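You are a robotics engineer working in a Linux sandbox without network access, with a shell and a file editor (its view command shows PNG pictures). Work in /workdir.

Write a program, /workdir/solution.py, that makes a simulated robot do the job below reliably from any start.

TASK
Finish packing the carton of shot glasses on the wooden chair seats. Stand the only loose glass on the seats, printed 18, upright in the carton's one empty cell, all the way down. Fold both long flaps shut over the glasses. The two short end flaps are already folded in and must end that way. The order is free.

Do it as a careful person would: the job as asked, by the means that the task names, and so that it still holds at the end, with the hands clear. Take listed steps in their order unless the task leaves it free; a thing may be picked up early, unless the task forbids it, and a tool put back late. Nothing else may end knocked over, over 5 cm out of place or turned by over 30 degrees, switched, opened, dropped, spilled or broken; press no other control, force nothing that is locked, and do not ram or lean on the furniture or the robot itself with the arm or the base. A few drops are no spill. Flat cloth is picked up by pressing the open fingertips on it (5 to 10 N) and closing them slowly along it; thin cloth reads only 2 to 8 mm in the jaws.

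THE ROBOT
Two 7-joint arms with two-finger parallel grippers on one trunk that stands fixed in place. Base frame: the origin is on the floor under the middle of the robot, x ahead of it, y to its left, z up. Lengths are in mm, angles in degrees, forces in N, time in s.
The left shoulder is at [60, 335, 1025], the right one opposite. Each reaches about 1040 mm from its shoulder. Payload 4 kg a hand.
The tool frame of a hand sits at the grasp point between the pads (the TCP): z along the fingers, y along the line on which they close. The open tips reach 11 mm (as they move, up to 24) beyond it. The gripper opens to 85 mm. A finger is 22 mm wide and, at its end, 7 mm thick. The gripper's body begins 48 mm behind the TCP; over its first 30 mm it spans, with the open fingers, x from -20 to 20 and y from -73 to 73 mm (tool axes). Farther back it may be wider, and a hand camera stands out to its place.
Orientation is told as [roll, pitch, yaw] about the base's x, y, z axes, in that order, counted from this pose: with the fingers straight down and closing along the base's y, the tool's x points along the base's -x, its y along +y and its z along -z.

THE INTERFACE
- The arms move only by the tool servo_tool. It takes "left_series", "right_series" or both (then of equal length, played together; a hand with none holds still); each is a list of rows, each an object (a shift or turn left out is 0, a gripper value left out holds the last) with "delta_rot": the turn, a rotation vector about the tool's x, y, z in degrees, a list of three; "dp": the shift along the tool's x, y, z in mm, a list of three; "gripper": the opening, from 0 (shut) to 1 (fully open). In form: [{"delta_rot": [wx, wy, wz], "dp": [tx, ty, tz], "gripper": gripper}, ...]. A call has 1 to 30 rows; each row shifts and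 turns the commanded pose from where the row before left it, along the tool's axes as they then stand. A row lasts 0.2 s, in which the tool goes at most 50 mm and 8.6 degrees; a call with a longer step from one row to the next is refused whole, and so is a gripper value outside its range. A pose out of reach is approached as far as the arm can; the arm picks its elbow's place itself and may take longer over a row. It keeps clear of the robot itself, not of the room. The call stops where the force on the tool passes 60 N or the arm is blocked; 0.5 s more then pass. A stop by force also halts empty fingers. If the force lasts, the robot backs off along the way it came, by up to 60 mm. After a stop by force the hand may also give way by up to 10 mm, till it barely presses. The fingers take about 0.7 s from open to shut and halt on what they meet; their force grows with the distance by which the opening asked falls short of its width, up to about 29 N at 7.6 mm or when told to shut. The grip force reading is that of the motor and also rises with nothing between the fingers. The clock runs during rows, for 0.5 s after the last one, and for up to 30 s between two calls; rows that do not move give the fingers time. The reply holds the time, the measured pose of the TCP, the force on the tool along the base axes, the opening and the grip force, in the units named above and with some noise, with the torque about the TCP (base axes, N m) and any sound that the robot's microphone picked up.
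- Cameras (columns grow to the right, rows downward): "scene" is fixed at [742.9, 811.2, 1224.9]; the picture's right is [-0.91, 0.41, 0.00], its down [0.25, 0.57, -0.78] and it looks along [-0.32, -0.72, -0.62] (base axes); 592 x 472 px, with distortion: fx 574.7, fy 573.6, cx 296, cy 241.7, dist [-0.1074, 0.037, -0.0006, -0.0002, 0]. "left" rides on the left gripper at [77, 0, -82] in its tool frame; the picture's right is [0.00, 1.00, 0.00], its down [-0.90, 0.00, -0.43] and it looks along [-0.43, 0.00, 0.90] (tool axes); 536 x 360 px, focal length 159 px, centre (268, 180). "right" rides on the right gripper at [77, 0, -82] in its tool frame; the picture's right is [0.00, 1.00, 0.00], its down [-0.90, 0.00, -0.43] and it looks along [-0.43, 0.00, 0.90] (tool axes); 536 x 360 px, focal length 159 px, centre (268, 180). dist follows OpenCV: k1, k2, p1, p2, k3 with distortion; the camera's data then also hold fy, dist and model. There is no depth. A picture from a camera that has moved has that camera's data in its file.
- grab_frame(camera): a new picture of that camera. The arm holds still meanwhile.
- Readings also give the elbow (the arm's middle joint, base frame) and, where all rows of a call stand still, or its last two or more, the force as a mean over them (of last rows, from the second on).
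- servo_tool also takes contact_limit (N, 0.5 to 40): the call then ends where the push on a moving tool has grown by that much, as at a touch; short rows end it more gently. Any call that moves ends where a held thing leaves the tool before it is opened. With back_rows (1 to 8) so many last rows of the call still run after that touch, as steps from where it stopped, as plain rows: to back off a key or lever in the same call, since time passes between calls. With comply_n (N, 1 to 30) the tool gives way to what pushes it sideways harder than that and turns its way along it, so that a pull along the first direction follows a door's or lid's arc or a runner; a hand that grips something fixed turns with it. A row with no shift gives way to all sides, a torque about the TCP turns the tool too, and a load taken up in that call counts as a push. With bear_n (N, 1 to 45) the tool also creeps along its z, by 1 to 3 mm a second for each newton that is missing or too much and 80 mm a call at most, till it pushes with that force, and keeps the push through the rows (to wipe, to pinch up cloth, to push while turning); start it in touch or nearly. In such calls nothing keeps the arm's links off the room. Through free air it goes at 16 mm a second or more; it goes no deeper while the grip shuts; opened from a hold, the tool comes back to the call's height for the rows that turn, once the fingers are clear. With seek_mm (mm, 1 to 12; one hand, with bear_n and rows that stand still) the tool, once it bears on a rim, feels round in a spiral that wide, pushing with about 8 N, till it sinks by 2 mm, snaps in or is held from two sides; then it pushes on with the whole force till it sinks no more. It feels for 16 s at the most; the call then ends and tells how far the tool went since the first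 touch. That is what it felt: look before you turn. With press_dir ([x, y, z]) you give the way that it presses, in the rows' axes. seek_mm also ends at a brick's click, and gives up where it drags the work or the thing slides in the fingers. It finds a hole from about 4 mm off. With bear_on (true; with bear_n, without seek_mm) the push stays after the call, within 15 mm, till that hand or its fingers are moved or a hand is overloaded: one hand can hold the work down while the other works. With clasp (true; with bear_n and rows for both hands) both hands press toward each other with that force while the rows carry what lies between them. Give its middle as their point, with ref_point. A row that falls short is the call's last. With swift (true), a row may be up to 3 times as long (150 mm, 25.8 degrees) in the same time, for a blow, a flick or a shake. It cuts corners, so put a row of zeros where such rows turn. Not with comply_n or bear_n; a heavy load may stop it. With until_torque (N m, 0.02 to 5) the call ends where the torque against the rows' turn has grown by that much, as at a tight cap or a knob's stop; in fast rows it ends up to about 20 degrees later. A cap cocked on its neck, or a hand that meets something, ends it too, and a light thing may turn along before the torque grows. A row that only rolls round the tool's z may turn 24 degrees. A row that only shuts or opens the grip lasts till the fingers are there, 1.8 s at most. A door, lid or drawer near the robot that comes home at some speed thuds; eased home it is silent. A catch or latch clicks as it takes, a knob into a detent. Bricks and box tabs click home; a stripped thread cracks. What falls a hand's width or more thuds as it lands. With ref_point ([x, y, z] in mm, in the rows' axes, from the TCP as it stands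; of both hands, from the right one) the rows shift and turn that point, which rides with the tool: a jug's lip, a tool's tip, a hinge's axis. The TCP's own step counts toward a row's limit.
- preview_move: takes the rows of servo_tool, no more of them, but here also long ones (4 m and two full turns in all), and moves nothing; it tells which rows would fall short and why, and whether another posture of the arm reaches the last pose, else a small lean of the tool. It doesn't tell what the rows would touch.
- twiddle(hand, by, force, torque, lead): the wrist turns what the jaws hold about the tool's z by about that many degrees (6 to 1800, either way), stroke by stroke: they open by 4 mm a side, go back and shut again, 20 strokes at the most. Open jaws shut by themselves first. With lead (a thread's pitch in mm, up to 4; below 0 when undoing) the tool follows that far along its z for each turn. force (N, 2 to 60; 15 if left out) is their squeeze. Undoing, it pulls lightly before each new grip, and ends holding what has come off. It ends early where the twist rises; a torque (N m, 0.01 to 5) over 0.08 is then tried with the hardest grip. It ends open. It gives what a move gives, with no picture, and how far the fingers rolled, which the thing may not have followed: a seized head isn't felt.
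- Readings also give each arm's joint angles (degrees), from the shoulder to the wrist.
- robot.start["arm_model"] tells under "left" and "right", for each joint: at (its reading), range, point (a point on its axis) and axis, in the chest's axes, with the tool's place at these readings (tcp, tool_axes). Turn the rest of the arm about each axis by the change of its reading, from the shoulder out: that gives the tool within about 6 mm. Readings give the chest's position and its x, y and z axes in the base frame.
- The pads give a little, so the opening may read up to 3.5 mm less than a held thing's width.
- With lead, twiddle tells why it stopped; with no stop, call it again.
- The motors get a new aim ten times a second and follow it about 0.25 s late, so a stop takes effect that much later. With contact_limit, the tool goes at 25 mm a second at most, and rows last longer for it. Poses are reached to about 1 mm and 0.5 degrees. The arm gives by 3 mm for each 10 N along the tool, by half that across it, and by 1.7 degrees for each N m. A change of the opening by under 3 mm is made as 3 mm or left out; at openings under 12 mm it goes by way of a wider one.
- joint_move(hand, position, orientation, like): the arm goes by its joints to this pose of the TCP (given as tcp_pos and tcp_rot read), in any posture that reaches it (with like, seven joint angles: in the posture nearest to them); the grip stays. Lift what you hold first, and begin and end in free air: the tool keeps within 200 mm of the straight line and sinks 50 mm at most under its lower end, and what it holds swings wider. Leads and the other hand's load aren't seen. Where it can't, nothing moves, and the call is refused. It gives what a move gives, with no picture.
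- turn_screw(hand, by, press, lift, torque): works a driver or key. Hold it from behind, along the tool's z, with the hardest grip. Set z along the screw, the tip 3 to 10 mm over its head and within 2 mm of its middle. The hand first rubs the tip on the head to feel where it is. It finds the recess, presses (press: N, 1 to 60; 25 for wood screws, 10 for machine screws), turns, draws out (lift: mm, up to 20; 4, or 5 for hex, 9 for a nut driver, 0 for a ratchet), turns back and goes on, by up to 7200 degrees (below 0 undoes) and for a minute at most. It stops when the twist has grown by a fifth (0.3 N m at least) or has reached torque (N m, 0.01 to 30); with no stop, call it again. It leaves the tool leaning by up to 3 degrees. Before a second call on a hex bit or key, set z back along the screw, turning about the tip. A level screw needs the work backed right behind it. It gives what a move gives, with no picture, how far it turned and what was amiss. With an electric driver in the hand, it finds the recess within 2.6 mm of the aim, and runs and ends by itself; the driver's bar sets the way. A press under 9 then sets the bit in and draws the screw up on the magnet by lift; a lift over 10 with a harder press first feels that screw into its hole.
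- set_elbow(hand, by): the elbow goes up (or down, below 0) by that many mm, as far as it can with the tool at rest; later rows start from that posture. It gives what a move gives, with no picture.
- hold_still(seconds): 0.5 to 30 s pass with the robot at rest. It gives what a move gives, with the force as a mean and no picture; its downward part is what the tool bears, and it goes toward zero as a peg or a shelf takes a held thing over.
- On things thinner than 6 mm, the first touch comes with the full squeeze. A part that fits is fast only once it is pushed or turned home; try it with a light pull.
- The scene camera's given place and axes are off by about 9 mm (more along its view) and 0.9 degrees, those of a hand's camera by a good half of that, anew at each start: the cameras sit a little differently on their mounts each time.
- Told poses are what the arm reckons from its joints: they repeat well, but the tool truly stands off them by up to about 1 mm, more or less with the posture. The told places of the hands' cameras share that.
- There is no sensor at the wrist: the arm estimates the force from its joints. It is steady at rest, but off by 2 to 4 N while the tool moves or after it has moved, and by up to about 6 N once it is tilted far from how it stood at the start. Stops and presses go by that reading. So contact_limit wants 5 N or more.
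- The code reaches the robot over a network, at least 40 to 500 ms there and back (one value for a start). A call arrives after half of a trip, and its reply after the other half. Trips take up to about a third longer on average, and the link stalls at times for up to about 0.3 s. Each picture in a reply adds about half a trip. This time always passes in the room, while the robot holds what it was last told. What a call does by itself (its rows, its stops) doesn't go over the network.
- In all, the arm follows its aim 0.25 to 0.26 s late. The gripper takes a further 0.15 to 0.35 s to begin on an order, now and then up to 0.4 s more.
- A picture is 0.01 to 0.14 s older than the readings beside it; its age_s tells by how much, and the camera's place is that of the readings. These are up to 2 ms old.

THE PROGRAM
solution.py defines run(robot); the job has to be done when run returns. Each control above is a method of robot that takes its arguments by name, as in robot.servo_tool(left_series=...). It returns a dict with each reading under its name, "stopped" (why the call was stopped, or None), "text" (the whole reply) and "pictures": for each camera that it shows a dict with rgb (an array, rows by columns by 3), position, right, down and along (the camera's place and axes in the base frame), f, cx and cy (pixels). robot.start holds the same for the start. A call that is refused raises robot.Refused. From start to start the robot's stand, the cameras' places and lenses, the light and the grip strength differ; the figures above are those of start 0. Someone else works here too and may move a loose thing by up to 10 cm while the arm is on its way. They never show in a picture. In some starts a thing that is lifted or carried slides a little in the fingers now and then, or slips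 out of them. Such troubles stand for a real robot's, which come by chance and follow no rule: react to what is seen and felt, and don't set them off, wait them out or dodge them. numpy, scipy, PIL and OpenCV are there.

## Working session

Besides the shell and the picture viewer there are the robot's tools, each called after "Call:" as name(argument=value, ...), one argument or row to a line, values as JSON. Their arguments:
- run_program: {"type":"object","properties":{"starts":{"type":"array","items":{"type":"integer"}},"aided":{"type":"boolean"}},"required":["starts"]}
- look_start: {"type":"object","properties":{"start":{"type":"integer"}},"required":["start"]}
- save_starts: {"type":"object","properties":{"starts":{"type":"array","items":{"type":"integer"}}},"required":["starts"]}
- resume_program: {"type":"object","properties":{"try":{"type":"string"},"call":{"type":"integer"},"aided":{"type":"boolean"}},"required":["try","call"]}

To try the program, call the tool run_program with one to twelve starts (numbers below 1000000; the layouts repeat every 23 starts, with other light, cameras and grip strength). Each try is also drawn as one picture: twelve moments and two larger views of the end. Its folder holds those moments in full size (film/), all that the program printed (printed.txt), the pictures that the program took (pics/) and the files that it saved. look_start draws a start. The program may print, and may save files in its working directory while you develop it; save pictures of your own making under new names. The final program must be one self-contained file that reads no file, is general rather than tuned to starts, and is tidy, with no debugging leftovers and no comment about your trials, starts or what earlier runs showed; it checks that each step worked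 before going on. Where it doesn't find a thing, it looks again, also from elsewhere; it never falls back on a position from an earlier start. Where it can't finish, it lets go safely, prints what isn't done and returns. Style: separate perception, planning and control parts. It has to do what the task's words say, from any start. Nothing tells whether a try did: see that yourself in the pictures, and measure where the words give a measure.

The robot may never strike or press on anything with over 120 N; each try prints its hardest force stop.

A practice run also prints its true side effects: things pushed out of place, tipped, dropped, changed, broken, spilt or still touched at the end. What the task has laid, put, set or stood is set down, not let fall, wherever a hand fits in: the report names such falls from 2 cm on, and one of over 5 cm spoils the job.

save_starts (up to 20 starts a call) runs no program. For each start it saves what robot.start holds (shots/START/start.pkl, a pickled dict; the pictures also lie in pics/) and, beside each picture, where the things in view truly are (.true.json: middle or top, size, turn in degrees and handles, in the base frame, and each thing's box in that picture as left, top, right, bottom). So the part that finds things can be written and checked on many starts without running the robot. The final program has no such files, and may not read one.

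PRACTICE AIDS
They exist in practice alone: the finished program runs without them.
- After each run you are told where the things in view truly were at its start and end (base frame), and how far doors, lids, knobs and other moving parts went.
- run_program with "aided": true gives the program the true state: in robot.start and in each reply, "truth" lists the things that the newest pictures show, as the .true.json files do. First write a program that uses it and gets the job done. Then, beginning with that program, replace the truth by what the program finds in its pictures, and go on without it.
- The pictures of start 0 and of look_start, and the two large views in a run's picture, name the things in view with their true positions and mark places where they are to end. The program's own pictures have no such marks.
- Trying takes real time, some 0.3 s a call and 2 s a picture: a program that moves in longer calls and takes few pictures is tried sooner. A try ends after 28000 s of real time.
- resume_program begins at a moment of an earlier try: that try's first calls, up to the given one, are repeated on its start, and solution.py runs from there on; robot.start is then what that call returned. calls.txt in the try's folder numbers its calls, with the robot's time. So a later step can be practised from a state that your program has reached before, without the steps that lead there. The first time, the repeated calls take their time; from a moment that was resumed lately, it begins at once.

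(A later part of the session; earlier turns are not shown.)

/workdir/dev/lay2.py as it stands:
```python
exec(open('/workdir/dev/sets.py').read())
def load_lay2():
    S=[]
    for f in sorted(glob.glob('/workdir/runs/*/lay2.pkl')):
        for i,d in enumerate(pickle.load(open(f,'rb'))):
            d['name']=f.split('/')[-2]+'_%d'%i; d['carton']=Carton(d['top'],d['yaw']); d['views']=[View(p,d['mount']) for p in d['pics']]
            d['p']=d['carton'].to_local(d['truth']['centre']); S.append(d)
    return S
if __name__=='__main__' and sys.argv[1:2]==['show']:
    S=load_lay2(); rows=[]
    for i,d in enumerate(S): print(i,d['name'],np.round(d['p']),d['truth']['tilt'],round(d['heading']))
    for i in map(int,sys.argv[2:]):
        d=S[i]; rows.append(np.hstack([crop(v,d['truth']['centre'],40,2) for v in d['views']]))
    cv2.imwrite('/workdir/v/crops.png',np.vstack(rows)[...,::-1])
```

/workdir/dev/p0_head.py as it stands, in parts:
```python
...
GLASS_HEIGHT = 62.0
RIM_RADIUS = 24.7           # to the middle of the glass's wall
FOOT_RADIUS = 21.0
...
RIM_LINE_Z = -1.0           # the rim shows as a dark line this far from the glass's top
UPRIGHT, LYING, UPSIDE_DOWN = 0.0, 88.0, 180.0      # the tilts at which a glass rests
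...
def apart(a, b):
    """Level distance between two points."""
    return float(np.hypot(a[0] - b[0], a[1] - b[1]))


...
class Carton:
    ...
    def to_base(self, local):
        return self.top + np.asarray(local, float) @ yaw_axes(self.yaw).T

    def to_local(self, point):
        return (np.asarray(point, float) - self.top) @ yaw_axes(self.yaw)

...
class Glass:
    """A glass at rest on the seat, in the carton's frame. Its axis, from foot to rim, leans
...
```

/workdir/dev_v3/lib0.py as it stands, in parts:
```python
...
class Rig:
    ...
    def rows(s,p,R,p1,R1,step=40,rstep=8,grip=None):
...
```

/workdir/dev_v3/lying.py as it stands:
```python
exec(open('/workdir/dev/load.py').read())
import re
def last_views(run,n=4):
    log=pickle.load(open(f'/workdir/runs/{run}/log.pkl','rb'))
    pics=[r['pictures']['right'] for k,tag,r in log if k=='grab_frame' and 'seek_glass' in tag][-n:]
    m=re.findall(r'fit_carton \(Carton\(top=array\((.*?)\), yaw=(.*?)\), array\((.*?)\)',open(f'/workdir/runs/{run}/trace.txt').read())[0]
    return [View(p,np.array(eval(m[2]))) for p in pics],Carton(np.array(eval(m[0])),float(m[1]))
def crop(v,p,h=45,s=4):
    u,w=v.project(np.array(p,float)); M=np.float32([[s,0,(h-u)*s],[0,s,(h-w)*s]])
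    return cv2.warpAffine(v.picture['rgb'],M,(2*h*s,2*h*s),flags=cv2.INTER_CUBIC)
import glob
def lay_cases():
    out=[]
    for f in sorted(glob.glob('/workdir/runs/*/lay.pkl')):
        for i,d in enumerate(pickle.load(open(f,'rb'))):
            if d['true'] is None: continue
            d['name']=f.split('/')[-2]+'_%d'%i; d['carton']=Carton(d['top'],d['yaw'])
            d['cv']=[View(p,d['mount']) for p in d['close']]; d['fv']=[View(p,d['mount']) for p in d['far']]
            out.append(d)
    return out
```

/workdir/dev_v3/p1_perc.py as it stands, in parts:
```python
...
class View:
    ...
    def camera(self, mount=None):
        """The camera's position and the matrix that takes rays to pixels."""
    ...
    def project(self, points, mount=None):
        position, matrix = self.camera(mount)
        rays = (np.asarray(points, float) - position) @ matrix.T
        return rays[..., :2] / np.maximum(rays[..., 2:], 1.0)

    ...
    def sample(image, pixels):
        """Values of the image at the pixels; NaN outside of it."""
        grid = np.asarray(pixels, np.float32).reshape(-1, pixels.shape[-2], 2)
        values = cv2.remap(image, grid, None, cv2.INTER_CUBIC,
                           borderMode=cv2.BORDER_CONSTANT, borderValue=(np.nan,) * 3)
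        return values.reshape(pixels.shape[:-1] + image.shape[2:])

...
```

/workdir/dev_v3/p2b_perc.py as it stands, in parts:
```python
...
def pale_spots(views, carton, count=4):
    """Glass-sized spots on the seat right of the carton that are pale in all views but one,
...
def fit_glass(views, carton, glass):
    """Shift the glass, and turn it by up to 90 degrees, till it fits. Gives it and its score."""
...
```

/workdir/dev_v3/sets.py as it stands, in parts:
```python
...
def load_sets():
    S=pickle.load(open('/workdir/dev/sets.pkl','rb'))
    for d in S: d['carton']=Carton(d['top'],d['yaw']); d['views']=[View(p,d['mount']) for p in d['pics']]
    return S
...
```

View /workdir/v/crops.png

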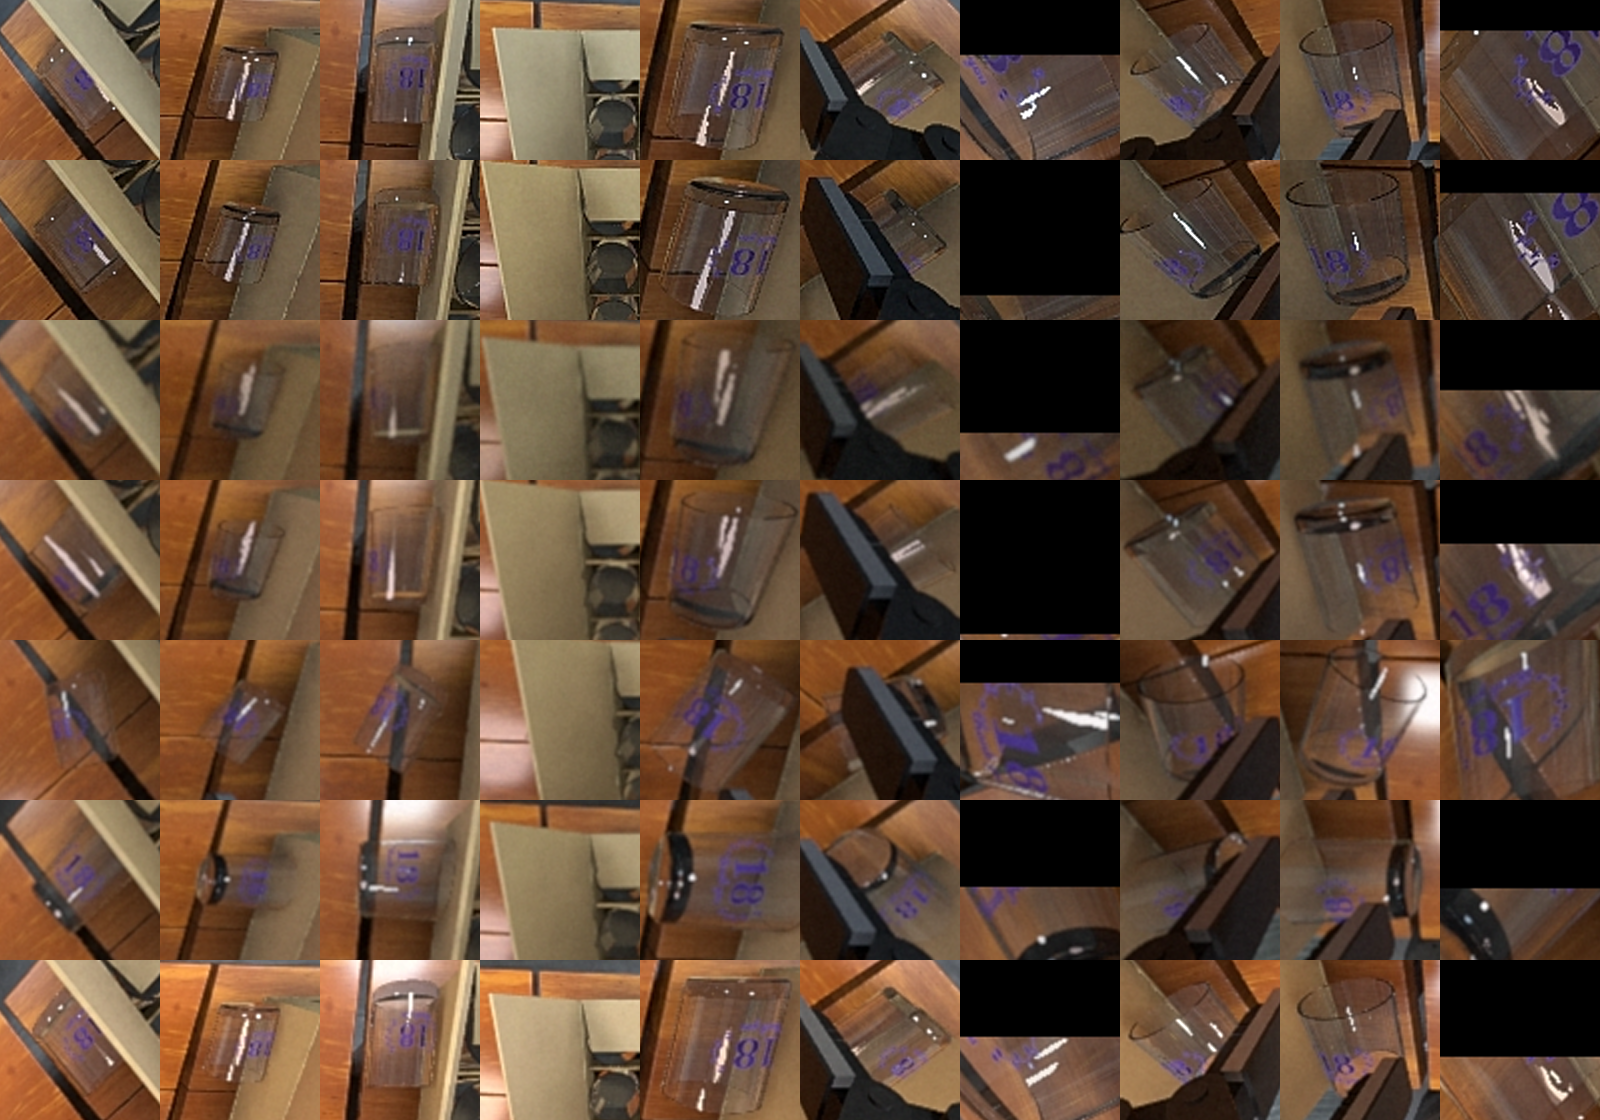

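```bash
cd /workdir; python3 dev/lay2.py show 9 10 15 16 13 17 >/dev/null; cat dev/t_print.py; python3 dev/sets.py make | cut -c1-120
```

```text
exec(open('/workdir/dev/lying.py').read())
np.set_printoptions(precision=1,suppress=True)
def rep(n,vs,c,t):
    a=find_prints(vs,c); print(n,np.round(t[:2]),*[f'{np.linalg.norm(p[:2]-t[:2]):4.0f}:{p[2]:5.2f}' for p in a],sep='  ')
for d in lay_cases():
    rep(d['name']+' far',d['fv'],d['carton'],d['true']);rep(d['name']+' all',d['fv']+d['cv'],d['carton'],d['true'])
for run,p in(('015_start1',(442,-156,406)),('014_start1',(433,-32,406)),('010_start2',(507,-45,406))):
    vs,c=last_views(run); rep(run,vs,c,c.to_local(p))
for s in (0,1,3,4,6,7,8,9,10,11,12):
    d=case(s); rep(s,d['views'][:4],d['carton'],d['carton'].to_local(d['glass']['centre']))
0 023_start10 (array([  -2., -250.,  -46.]), 88, [51.0, 51.0, 62.0])
1 023_start11 (array([ -20., -210.,  -45.]), 88, [51.0, 51.0, 62.0])
2 023_start12 (array([   5., -213.,  -46.]), 89, [51.0, 51.0, 62.0])
3 023_start3 (array([ -67., -279.,  -46.]), 89, [51.0, 51.0, 62.0])
4 023_start9 (array([ -52., -264.,  -44.]), 88, [51.0, 51.0, 62.0])
5 024_start10 (array([ -49., -109.,  -45.]), 88, [51.0, 51.0, 62.0])
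6 024_start10 (array([ -49., -109.,  -45.]), 88, [51.0, 51.0, 62.0])
7 024_start7 (array([ -20., -239.,  -38.]), 180, [51.0, 51.0, 62.0])
8 024_start7 (array([ -41., -287.,  -38.]), 180, [51.0, 51.0, 62.0])
9 024_start7 (array([ -41., -287.,  -38.]), 180, [51.0, 51.0, 62.0])
```

View /workdir/v/crops.png

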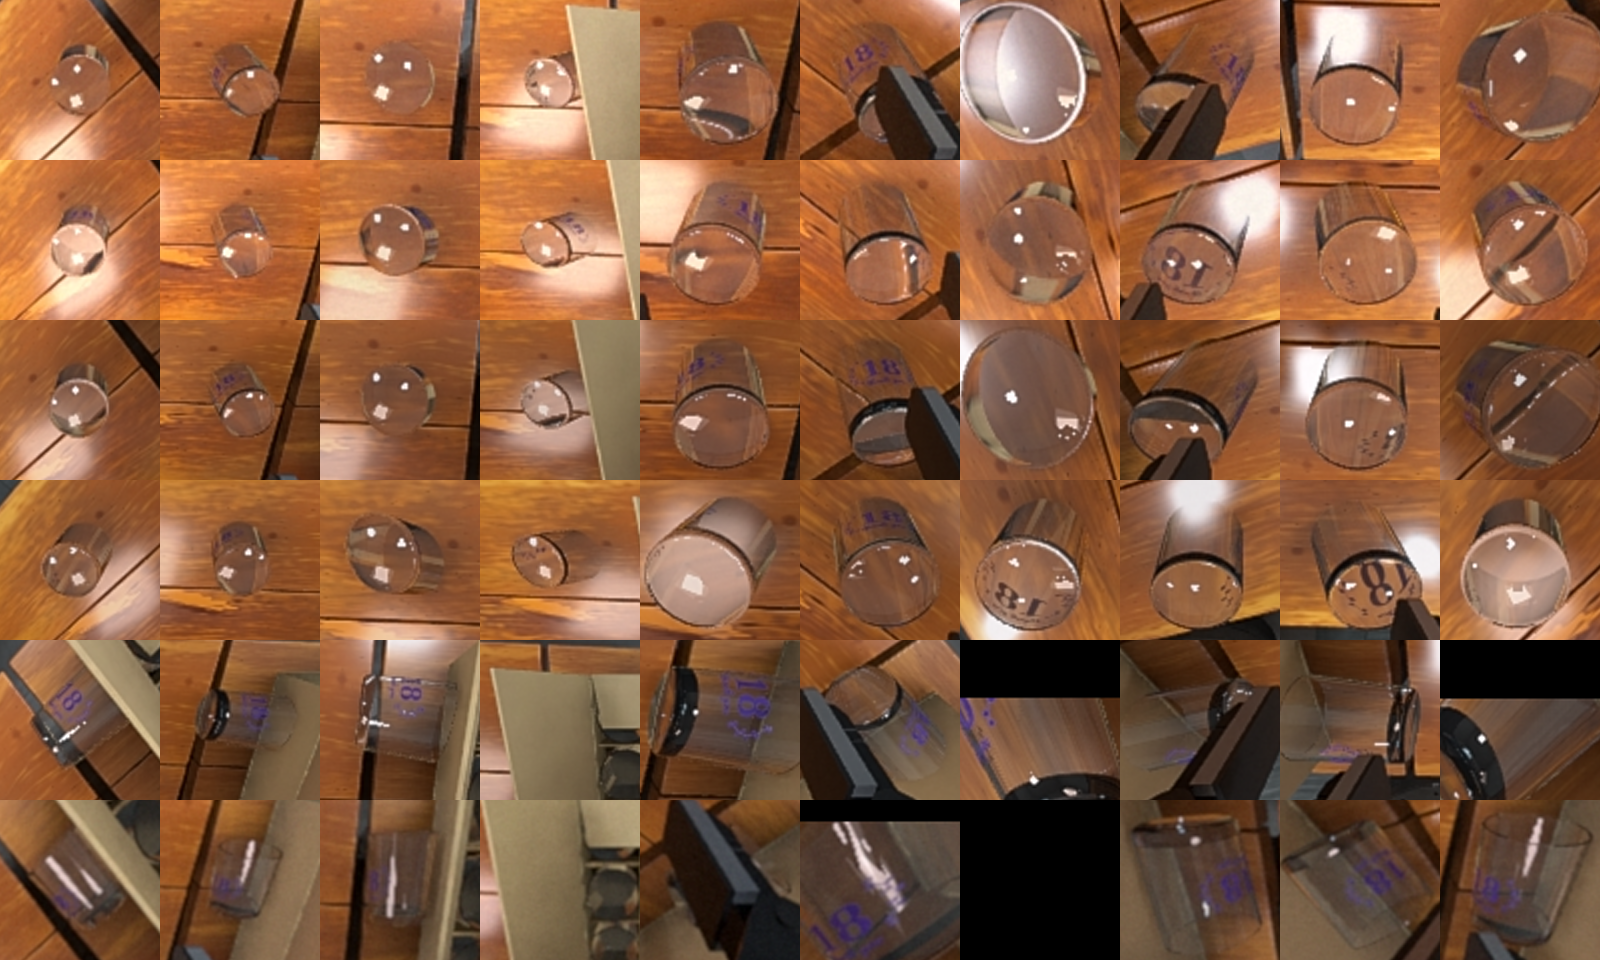

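```bash
cd /workdir; nproc; cat > dev/t_det.py <<'E'
exec(open('/workdir/dev/lay2.py').read())
from multiprocessing import Pool
cv2.setNumThreads(1)
np.set_printoptions(precision=2,suppress=True,linewidth=200)
if len(sys.argv)>1 and sys.argv[1].endswith('.py'): exec(open(sys.argv[1]).read())
S=load_lay2()
for d in load_sets():
    d['p']=d['carton'].to_local(d['truth']['centre']); d['heading']=np.nan; S.append(d)
def one(i):
    d=S[i]; c=d['carton']; vs=d['views'][:3]+d['views'][4:]; p=d['p']; T=d['truth']['tilt']
    spots=pale_spots(vs,c); out=f"{i:2d} {d['name']:14s} t{T:3d} h{d['heading']:4.0f} spots {str([round(apart(s,p)) for s in spots]):20s}"
    fits=[fit_glass(vs,c,Glass(x,y,t,h)) for x,y in spots for t,h in((LYING,0.),(LYING,180.),(UPSIDE_DOWN,0.))]
    def ok(g):
        dh=abs((g.heading-d['heading']+180)%360-180)
        return apart((g.x,g.y),p)<7 and abs(g.tilt-T)<10 and (T>170 or not dh>25)
    fits.sort(key=lambda f:-f[1])
    fmt=lambda f:f"{f[1]:.2f} t{f[0].tilt:3.0f} h{(f[0].heading+180)%360-180:4.0f} e{apart((f[0].x,f[0].y),p):5.1f}"
    far=[f for f in fits if apart((f[0].x,f[0].y),p)>60]
    oth=[f for f in fits[1:] if apart((f[0].x,f[0].y),p)<60 and (f[0].tilt!=fits[0][0].tilt or abs((f[0].heading-fits[0][0].heading+180)%360-180)>25)]
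    return out+(' OK  ' if ok(fits[0][0]) else ' BAD ')+fmt(fits[0])+' | '+(fmt(oth[0]) if oth else '')+' | far '+(f'{far[0][1]:.2f}' if far else '')
if __name__=='__main__':
    import time; t=time.time()
    with Pool() as P:
        for l in P.map(one,range(len(S)),1): print(l)
    print(time.time()-t)
E
OMP_NUM_THREADS=1 python3 dev/t_det.py
```

```text
2
 0 025_start13_0  t 88 h   0 spots [9, 246, 149, 275]   BAD 0.39 t 88 h  88 e 15.1 | 0.24 t180 h   0 e  8.4 | far 0.27
 1 025_start15_0  t 88 h   0 spots [241, 4, 154, 270]   BAD 0.37 t 88 h  89 e 20.6 | 0.24 t180 h   0 e 14.8 | far 0.29
 2 025_start18_0  t 88 h 180 spots [11, 245, 148, 273]  OK  0.38 t 88 h-178 e  2.8 | 0.34 t 88 h  96 e 18.3 | far 0.24
 3 026_start12_0  t 88 h 180 spots [240, 9, 154, 269]   BAD 0.33 t 88 h  95 e 14.9 | 0.19 t180 h   0 e 13.7 | far 0.26
 4 026_start12_1  t 89 h -28 spots [3, 204, 132, 29]    OK  0.39 t 88 h -32 e  2.3 | 0.39 t 88 h 147 e  4.3 | far 0.24
 5 026_start12_2  t 88 h  90 spots [237, 19, 13, 147]   OK  0.40 t 88 h  92 e  1.6 | 0.32 t180 h   0 e 29.9 | far 0.24
 6 026_start19_0  t 88 h   0 spots [7, 262, 149, 234]   BAD 0.35 t 88 h 100 e 17.8 | 0.22 t180 h   0 e 10.7 | far 0.25
 7 026_start19_1  t 88 h  -8 spots [6, 257, 151, 229]   BAD 0.34 t 88 h  85 e 18.7 | 0.22 t180 h   0 e 17.5 | far 0.24
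 8 026_start19_2  t 88 h  57 spots [15, 15, 238, 134]   OK  0.45 t 88 h  57 e  1.5 | 0.29 t180 h   0 e 31.9 | far 0.25
 9 026_start19_3  t180 h   0 spots [11, 20, 179, 152]   BAD 0.38 t 88 h -89 e  8.2 | 0.37 t180 h   0 e  2.0 | far 0.25
10 026_start19_4  t180 h   0 spots [6, 131, 103, 105]   OK  0.35 t180 h   0 e  2.1 | 0.32 t 88 h-122 e  9.1 | far 0.27
11 026_start4_0   t 88 h 180 spots [233, 8, 154, 263]   OK  0.43 t 88 h 178 e  0.6 | 0.33 t 88 h  48 e 17.3 | far 0.24
12 026_start9_0   t 88 h 180 spots [240, 9, 149, 269]   OK  0.44 t 88 h-180 e  2.0 | 0.33 t 88 h  55 e 18.1 | far 0.27
13 026_start9_1   t 88 h  81 spots [238, 17, 18, 140]   OK  0.41 t 88 h  78 e  2.4 | 0.23 t180 h   0 e 35.4 | far 0.25
14 026_start9_2   t 88 h -10 spots [3, 234, 146, 264]   OK  0.39 t 88 h   0 e  3.0 | 0.36 t 88 h 154 e  8.8 | far 0.26
15 026_start9_3   t180 h   0 spots [6, 25, 148, 69]     OK  0.38 t180 h   0 e  0.4 | 0.34 t 88 h-112 e 10.7 | far 0.26
16 026_start9_4   t180 h   0 spots [5, 109, 135, 31]    BAD 0.35 t 88 h -16 e  5.7 | 0.35 t180 h   0 e  1.6 | far 0.27
17 029_start12_0  t 88 h 180 spots [235, 9, 158, 265]   OK  0.47 t 88 h-180 e  2.6 | 0.31 t 88 h  93 e 18.3 | far 0.24
18 023_start10    t 88 h nan spots [6, 26, 92, 36]      OK  0.68 t 88 h-175 e  0.9 | 0.39 t180 h   0 e 16.6 | far 0.27
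19 023_start11    t 88 h nan spots [7, 23, 129, 35]     OK  0.65 t 88 h 173 e  1.7 | 0.42 t180 h   0 e 13.8 | far 0.24
20 023_start12    t 89 h nan spots [8, 22, 38, 125]     OK  0.70 t 88 h-158 e  1.6 | 0.44 t180 h   0 e 10.9 | far 0.27
21 023_start3     t 89 h nan spots [7, 25, 90, 113]     OK  0.64 t 88 h  55 e  2.0 | 0.34 t180 h   0 e 15.9 | far 0.31
22 023_start9     t 88 h nan spots [10, 21, 94, 120]    OK  0.54 t 88 h  28 e  1.6 | 0.35 t 88 h -97 e  3.1 | far 0.26
23 024_start10    t 88 h nan spots [6, 237, 153, 267]   OK  0.36 t 88 h   4 e  1.7 | 0.35 t 88 h 100 e 17.9 | far 0.27
24 024_start10    t 88 h nan spots [6, 235, 151, 265]   OK  0.38 t 88 h  -2 e  2.7 | 0.29 t 88 h 147 e 14.7 | far 0.28
25 024_start7     t180 h nan spots [1, 103, 30, 32]     BAD 0.39 t 88 h -28 e  3.3 | 0.35 t180 h   0 e  1.7 | far 0.29
26 024_start7     t180 h nan spots [7, 87, 32, 35]      BAD 0.35 t 88 h -23 e 20.9 | 0.35 t 88 h-113 e  1.8 | far 0.26
27 024_start7     t180 h nan spots [9, 87, 30, 36]      BAD 0.34 t 88 h-116 e  3.0 | 0.34 t 88 h -23 e 20.8 | far 0.25
57.97877645492554
```

```bash
cd /workdir; cat > dev/feat.py <<'E'
exec(open('/workdir/dev/lay2.py').read())
cv2.setNumThreads(1)
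np.set_printoptions(precision=2,suppress=True,linewidth=220)
def all_cases():
    S=load_lay2()
    H={'023_start10':-175,'023_start11':173,'023_start12':-158,'023_start3':55,'023_start9':28,'024_start10':0,'024_start7':0}
    for d in load_sets():
        d['p']=d['carton'].to_local(d['truth']['centre']); d['heading']=H.get(d['name'],np.nan); S.append(d)
    for d in S:
        d['vs']=d['views'][:3]+d['views'][4:]
        d['g']=Glass(d['p'][0],d['p'][1],UPSIDE_DOWN if d['truth']['tilt']>170 else LYING,float(d['heading']))
        d['kind']='up' if d['truth']['tilt']>170 else 'wall' if d['p'][1]>-135 else 'free'
    return S
def curves(glass,camera):
    axis, sight = glass.axis, glass.middle - camera
    side = np.cross(axis, sight); side /= np.linalg.norm(side)
    turn = np.linspace(0.15, np.pi - 0.15, 8)[:, None]
    far = np.cross(side, axis)   # away from the camera
    arc = np.cos(turn) * side + np.sin(turn) * far
    near = np.cos(turn) * side - np.sin(turn) * far
    foot, rim = (2 - GLASS_HEIGHT / 2) * axis, (GLASS_HEIGHT / 2 + RIM_LINE_Z) * axis
    sides = [np.linspace(foot + FOOT_RADIUS * way, rim + RIM_RADIUS * way, 8) for way in (side, -side)]
    return glass.middle+[*sides,foot+FOOT_RADIUS*arc,foot+FOOT_RADIUS*near,rim+RIM_RADIUS*arc,rim+RIM_RADIUS*near], axis@sight/np.linalg.norm(sight)
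if __name__=='__main__':
    import matplotlib; matplotlib.use('Agg'); import matplotlib.pyplot as plt
E
python3 -c "import matplotlib; print(matplotlib.__version__)"; python3 -c "import sklearn" ; cat > dev/t_mean.py <<'E'
__name__='x'
exec(open('/workdir/dev/feat.py').read())
# mean appearance of the glass, in a billboard through its axis, binned by view angle
S=all_cases(); bins=[-1,-.85,-.6,-.3,0,.3,.6,.85,1.01]; rows=[]
for kind in('wall','free','up'):
    acc=[[] for _ in bins[1:]]
    for d in S:
        if d['kind']!=kind: continue
        g,c=d['g'],d['carton']
        for v in d['vs']:
            cam=c.to_local(v.camera()[0]); s=g.middle-cam; s/=np.linalg.norm(s); cs=g.axis@s
            side=np.cross(g.axis,s); side/=np.linalg.norm(side); up=np.cross(s,side)
            u,w=np.meshgrid(np.linspace(-50,50,200),np.linspace(50,-50,200))
            P=g.middle+u[...,None]*side+w[...,None]*up
            im=v.sample(v.rgb,v.project(c.to_base(P)))
            acc[np.searchsorted(bins,cs)-1].append(im)
    rows.append(np.hstack([np.nan_to_num(np.nanmedian(a,axis=0)) if a else np.zeros((200,200,3)) for a in acc])); print(kind,[len(a) for a in acc])
cv2.imwrite('/workdir/v/mean.png',np.clip(np.vstack(rows)*1.3,0,255)[...,::-1].astype(np.uint8))
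E
python3 dev/t_mean.py 2>&1 | grep -v -i warn
```

```text
wall [0, 0, 21, 33, 49, 25, 5, 0]
free [0, 1, 18, 18, 9, 3, 0, 0]
up [0, 0, 0, 0, 0, 0, 12, 48]Traceback (most recent call last):
  File "<string>", line 1, in <module>
    import matplotlib; print(matplotlib.__version__)
    ^^^^^^^^^^^^^^^^^
ModuleNotFoundError: No module named 'matplotlib'
Traceback (most recent call last):
  File "<string>", line 1, in <module>
    import sklearn
ModuleNotFoundError: No module named 'sklearn'
```

View /workdir/v/mean.png

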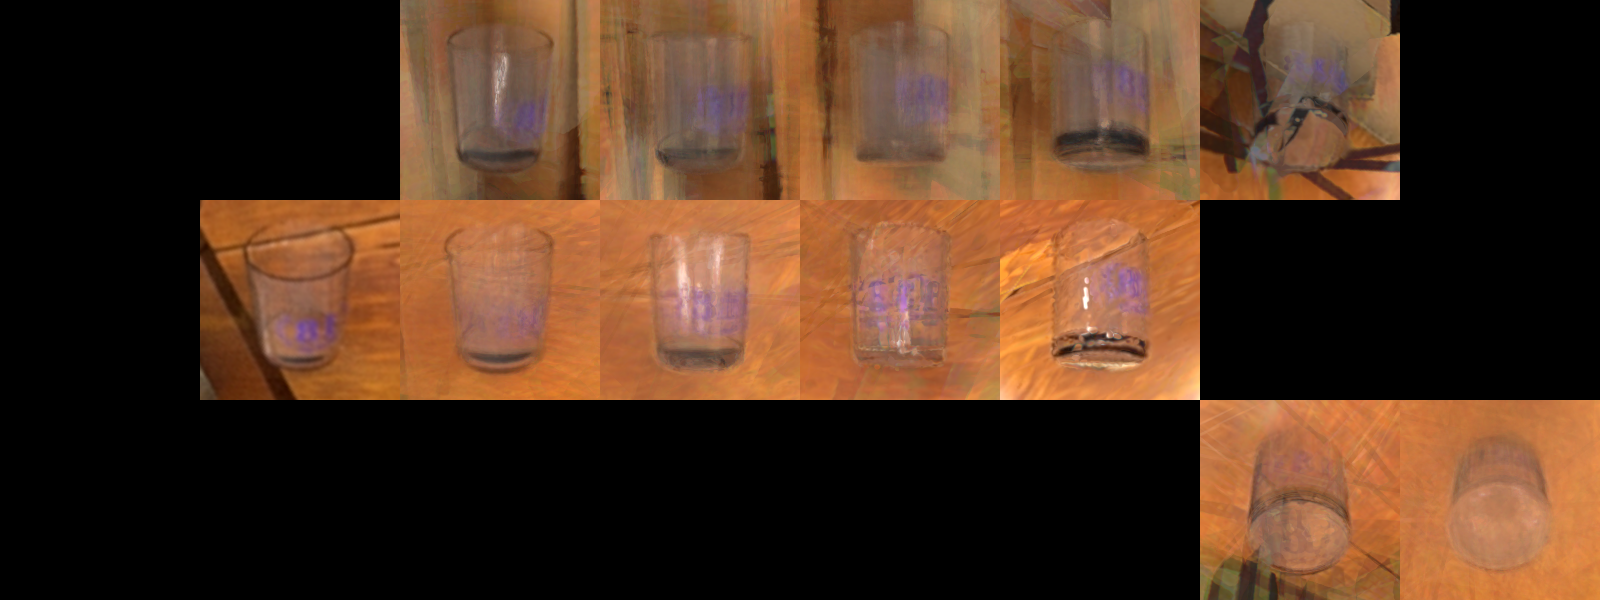

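```bash
cd /workdir; cat > dev/t_learn.py <<'E'
__name__='x'
exec(open('/workdir/dev/feat.py').read())
from scipy.optimize import minimize
from multiprocessing import Pool
S=all_cases()
NAMES=['pale','red','blue','sideline','rim_front','rim_back','foot_front','foot_back','disc_edge','disc_line','darker','endpale','endred','violet','foot_sil']
def prep(v,blur):
    key='_p%s'%blur
    if not hasattr(v,key):
        L=np.log(v.rgb+15); setattr(v,key,cv2.GaussianBlur(np.dstack([L[...,0],L[...,2],v.shade]),(0,0),blur/2))
    return getattr(v,key)
def feats(v,c,g,shifts,blur):
    im=prep(v,blur); cam=c.to_local(v.camera()[0]); C,cs=curves(g,cam)
    px=v.project(c.to_base(C)); out=np.gradient(px,axis=1)[...,::-1]*[1,-1]
    ctr=np.array([px.mean(axis=(0,1))]*6); 
    out*=np.sign(((px-px.mean(axis=(0,1)))*out).sum(-1,keepdims=True)); out*=2*blur/np.maximum(np.linalg.norm(out,axis=-1,keepdims=True),1e-6)
    on=v.project(c.to_base(C+shifts[:,None,None]))
    I,O,M=v.sample(im,on-out),v.sample(im,on+out),v.sample(im,on)
    sil=[3,4] if cs<0 else [2,5]
    cl=lambda a,s,lo=-1:np.clip(np.nan_to_num(a)/s,lo,1).reshape(len(shifts),-1).mean(axis=1)
    D=I-O; pale=D[...,1]-D[...,0]; line=(np.minimum(I,O)-M)[...,2]*blur
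    band=lambda k:v.sample(im,v.project(c.to_base(C[3,2:6]+k*g.axis+shifts[:,None])))[...,2]
    foot=np.min([band(k) for k in(2,4.5,7)],axis=0); body=np.min([band(k) for k in(13,16,19)],axis=0); beyond=np.min([band(k) for k in(-10,-7,-4)],axis=0)
    f2r=v.sample(im,np.linspace(on[:,sil[0],2:6],on[:,sil[1],2:6],20))[...,2]
    front,back=float(cs<0),float(cs>0)
    return np.stack([cl(pale[:,:2],.12),cl(-D[:,:2,:,0],.12),cl(D[:,:2,:,1],.12),cl(line[:,:2],.04,0),front*cl(line[:,4:],.04,0),back*cl(line[:,4:],.04,0),
      front*cl(np.minimum(body,beyond)-foot,.25,-.5),back*cl(np.minimum(body,beyond)-foot,.25,-.5),back*cl(band(-3)-band(3),.15),back*cl(line[:,2:4],.04,0),cl(f2r[-9:].min(0)-f2r[:9].min(0),.4),
      cl(pale[:,sil[1]],.12),cl(-D[:,sil][...,0],.12),0*pale[:,0,0],cl(pale[:,sil[0]],.12)],axis=-1)
def fit(d,g,w):
    for reach,turn,count,blur in((18.,90,13,2.),(5.,10,5,1.3),(1.6,4,5,1.)):
        G=[replace(g,heading=g.heading+b) for b in(np.linspace(-turn,turn,count) if g.tilt==LYING else [0.])]
        sh=np.array([(x,y,0) for x,y in product(np.linspace(-reach,reach,11),repeat=2)])
        F=np.array([np.mean([feats(v,d['carton'],q,sh,blur) for v in d['vs']],axis=0) for q in G]); s=F@w
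        a,b=np.unravel_index(np.argmax(s),s.shape); g=replace(G[a],x=g.x+sh[b,0],y=g.y+sh[b,1])
    return g,F[a,b]
def good(d,g):
    t=d['g']; return apart((g.x,g.y),(t.x,t.y))<6 and g.tilt==t.tilt and (t.tilt>170 or abs((g.heading-t.heading+180)%360-180)<20)
def job(a):
    i,w=a; d=S[i]; spots=pale_spots(d['vs'],d['carton'],3)
    R=[fit(d,Glass(x,y,t,h),w) for x,y in spots for t,h in((LYING,0.),(LYING,180.),(UPSIDE_DOWN,0.))]
    g=d['g']; best=None
    for blur in(1.,):
        G=[replace(g,heading=g.heading+b) for b in(np.linspace(-10,10,7) if g.tilt==LYING else [0.])]
        sh=np.array([(x,y,0) for x,y in product(np.linspace(-2.5,2.5,11),repeat=2)])
        F=np.array([np.mean([feats(v,d['carton'],q,sh,blur) for v in d['vs']],axis=0) for q in G]); s=F@w; best=F[np.unravel_index(np.argmax(s),s.shape)]
    return best,[f for g,f in R if not good(d,g)],[(g,float(f@w),good(d,g)) for g,f in R]
w=np.array([.3,0,0,0,.3,.1,.1,.1,.1,0,.1,.1,0,0,.1]); neg=[[] for _ in S]
for it in range(3):
    with Pool(2) as P: R=P.map(job,[(i,w) for i in range(len(S))],1)
    pos=[r[0] for r in R]
    for n,r in zip(neg,R): n+=r[1]
    print('found',sum(max(r[2],key=lambda x:x[1])[2] for r in R),'of',len(S),'margins',np.array([p@w-max(np.array(n)@w) for p,n in zip(pos,neg)]))
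    def loss(w): return sum(np.log(1+np.exp(25*(np.array(n)-p)@w).sum()) for p,n in zip(pos,neg))+4*w@w+1.5*w.sum()
    w=minimize(loss,w,bounds=[(0,None)]*len(w)).x; print({k:round(float(x),2) for k,x in zip(NAMES,w)},flush=True)
for k in('wall','free','up'):
    I=[i for i,d in enumerate(S) if d['kind']==k]
    print(k,'pos',np.mean([pos[i] for i in I],axis=0)); print(k,'neg',np.mean([max(neg[i],key=lambda f:f@w) for i in I],axis=0))
pickle.dump((pos,neg,w),open('/workdir/dev/learn.pkl','wb'))
E
time OMP_NUM_THREADS=1 python3 dev/t_learn.py
```

```text
Traceback (most recent call last):
  File "/workdir/dev/t_learn.py", line 49, in <module>
    with Pool(2) as P: R=P.map(job,[(i,w) for i in range(len(S))],1)
                         ~~~~~^^^^^^^^^^^^^^^^^^^^^^^^^^^^^^^^^^^^^^
_pickle.PicklingError: Can't pickle <function job at 0x7f2713c1a340>: import of module 'x' failed

real	0m2.114s
user	0m0.755s
sys	0m1.349s
```

```bash
cd /workdir; sed -i "/^if __name__=='__main__':/,\$d" dev/feat.py; sed -i "/^__name__='x'/d" dev/t_learn.py dev/t_mean.py; time OMP_NUM_THREADS=1 python3 dev/t_learn.py
```

```text
found 10 of 28 margins [ nan  nan  nan  nan  nan  nan  nan  nan  nan  nan 0.13  nan  nan  nan  nan 0.15 0.04  nan 0.3  0.29  nan 0.23 0.2   nan  nan 0.06 0.01 0.03]
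{'pale': 0.3, 'red': 0.0, 'blue': 0.0, 'sideline': 0.0, 'rim_front': 0.3, 'rim_back': 0.1, 'foot_front': 0.1, 'foot_back': 0.1, 'disc_edge': 0.1, 'disc_line': 0.0, 'darker': 0.1, 'endpale': 0.1, 'endred': 0.0, 'violet': 0.0, 'foot_sil': 0.1}
found 10 of 28 margins [ nan  nan  nan  nan  nan  nan  nan  nan  nan  nan 0.13  nan  nan  nan  nan 0.15 0.04  nan 0.3  0.29  nan 0.23 0.2   nan  nan 0.06 0.01 0.03]
{'pale': 0.3, 'red': 0.0, 'blue': 0.0, 'sideline': 0.0, 'rim_front': 0.3, 'rim_back': 0.1, 'foot_front': 0.1, 'foot_back': 0.1, 'disc_edge': 0.1, 'disc_line': 0.0, 'darker': 0.1, 'endpale': 0.1, 'endred': 0.0, 'violet': 0.0, 'foot_sil': 0.1}
found 10 of 28 margins [ nan  nan  nan  nan  nan  nan  nan  nan  nan  nan 0.13  nan  nan  nan  nan 0.15 0.04  nan 0.3  0.29  nan 0.23 0.2   nan  nan 0.06 0.01 0.03]
{'pale': 0.3, 'red': 0.0, 'blue': 0.0, 'sideline': 0.0, 'rim_front': 0.3, 'rim_back': 0.1, 'foot_front': 0.1, 'foot_back': 0.1, 'disc_edge': 0.1, 'disc_line': 0.0, 'darker': 0.1, 'endpale': 0.1, 'endred': 0.0, 'violet': 0.0, 'foot_sil': 0.1}
wall pos [0.35 0.08 0.24 0.18 0.05 0.07 0.05 0.17 0.19 0.1  0.31 0.29 0.22  nan 0.5 ]
wall neg [ 0.19  0.14  0.    0.13  0.07  0.02 -0.08 -0.02  0.05  0.01 -0.24  0.13  0.11   nan  0.13]
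free pos [ 0.71  0.42  0.38  0.34  0.35  0.06  0.57 -0.01 -0.08  0.06  0.58  0.63  0.28   nan  0.7 ]
free neg [ 0.47  0.06  0.38  0.2   0.06  0.1  -0.08 -0.02  0.08  0.09  0.19  0.4   0.11   nan  0.3 ]
up pos [ 0.58  0.31  0.26  0.34  0.    0.2   0.    0.32  0.54  0.24 -0.31  0.67  0.33  0.    0.64]
up neg [ 0.38  0.01  0.29  0.12  0.11  0.08 -0.05  0.04  0.13  0.07  0.27  0.32  0.21   nan  0.32]
real	5m50.561s
user	10m45.010s
sys	0m9.011s
```

```bash
cd /workdir; sed -i "s/0\*pale\[:,0,0\]/np.zeros(len(shifts))/; s/cl(f2r\[-9:\].min(0)-f2r\[:9\].min(0),.4)/(abs(cs)<.7)*cl(f2r[-9:].min(0)-f2r[:9].min(0),.4)/; s/^w=np.array(\[.*\]); neg/w=np.array([.2,.05,0,.1,.2,.05,.15,.15,.15,0,.1,.1,0,0,.15]); neg/" dev/t_learn.py; time OMP_NUM_THREADS=1 python3 dev/t_learn.py
```

```text
found 28 of 28 margins [ 0.12  0.1   0.04 -0.01  0.05  0.3   0.1   0.11  0.21  0.08  0.18  0.01  0.06  0.33  0.09  0.2   0.09  0.08  0.32  0.35  0.29  0.21  0.28  0.05  0.06  0.14  0.16  0.18]
{'pale': 0.18, 'red': 0.05, 'blue': 0.11, 'sideline': 0.14, 'rim_front': 0.0, 'rim_back': 0.0, 'foot_front': 0.14, 'foot_back': 0.16, 'disc_edge': 0.06, 'disc_line': 0.0, 'darker': 0.0, 'endpale': 0.12, 'endred': 0.01, 'violet': 0.0, 'foot_sil': 0.31}
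found 27 of 28 margins [ 0.08  0.06  0.08  0.09 -0.05  0.33  0.06  0.08  0.19  0.2   0.18  0.1   0.15  0.35  0.03  0.18  0.11  0.08  0.2   0.19  0.14  0.15  0.15  0.06  0.08  0.22  0.14  0.15]
{'pale': 0.21, 'red': 0.0, 'blue': 0.08, 'sideline': 0.15, 'rim_front': 0.0, 'rim_back': 0.0, 'foot_front': 0.17, 'foot_back': 0.21, 'disc_edge': 0.06, 'disc_line': 0.0, 'darker': 0.09, 'endpale': 0.3, 'endred': 0.0, 'violet': 0.0, 'foot_sil': 0.27}
found 28 of 28 margins [0.16 0.12 0.14 0.12 0.04 0.37 0.19 0.13 0.24 0.23 0.24 0.12 0.16 0.39 0.14 0.24 0.13 0.17 0.24 0.31 0.25 0.19 0.24 0.11 0.14 0.23 0.15 0.17]
{'pale': 0.24, 'red': 0.02, 'blue': 0.06, 'sideline': 0.16, 'rim_front': 0.0, 'rim_back': 0.0, 'foot_front': 0.21, 'foot_back': 0.23, 'disc_edge': 0.04, 'disc_line': 0.0, 'darker': 0.09, 'endpale': 0.32, 'endred': 0.0, 'violet': 0.0, 'foot_sil': 0.28}
wall pos [0.51 0.04 0.4  0.23 0.05 0.07 0.08 0.19 0.13 0.14 0.33 0.47 0.14 0.   0.65]
wall neg [ 0.44  0.07  0.32  0.17  0.06  0.08 -0.06  0.03  0.09  0.08  0.09  0.43  0.16  0.    0.43]
free pos [ 0.73  0.45  0.41  0.41  0.27  0.05  0.58  0.   -0.03  0.07  0.55  0.65  0.26  0.    0.74]
free neg [ 0.6   0.24  0.46  0.27  0.04  0.15  0.04  0.04  0.    0.16 -0.31  0.66  0.19  0.    0.7 ]
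up pos [0.57 0.32 0.25 0.36 0.   0.19 0.   0.33 0.52 0.24 0.   0.67 0.34 0.   0.64]
up neg [0.33 0.1  0.23 0.2  0.05 0.1  0.01 0.09 0.16 0.1  0.35 0.46 0.18 0.   0.57]
real	5m53.378s
user	10m45.969s
sys	0m9.056s
```

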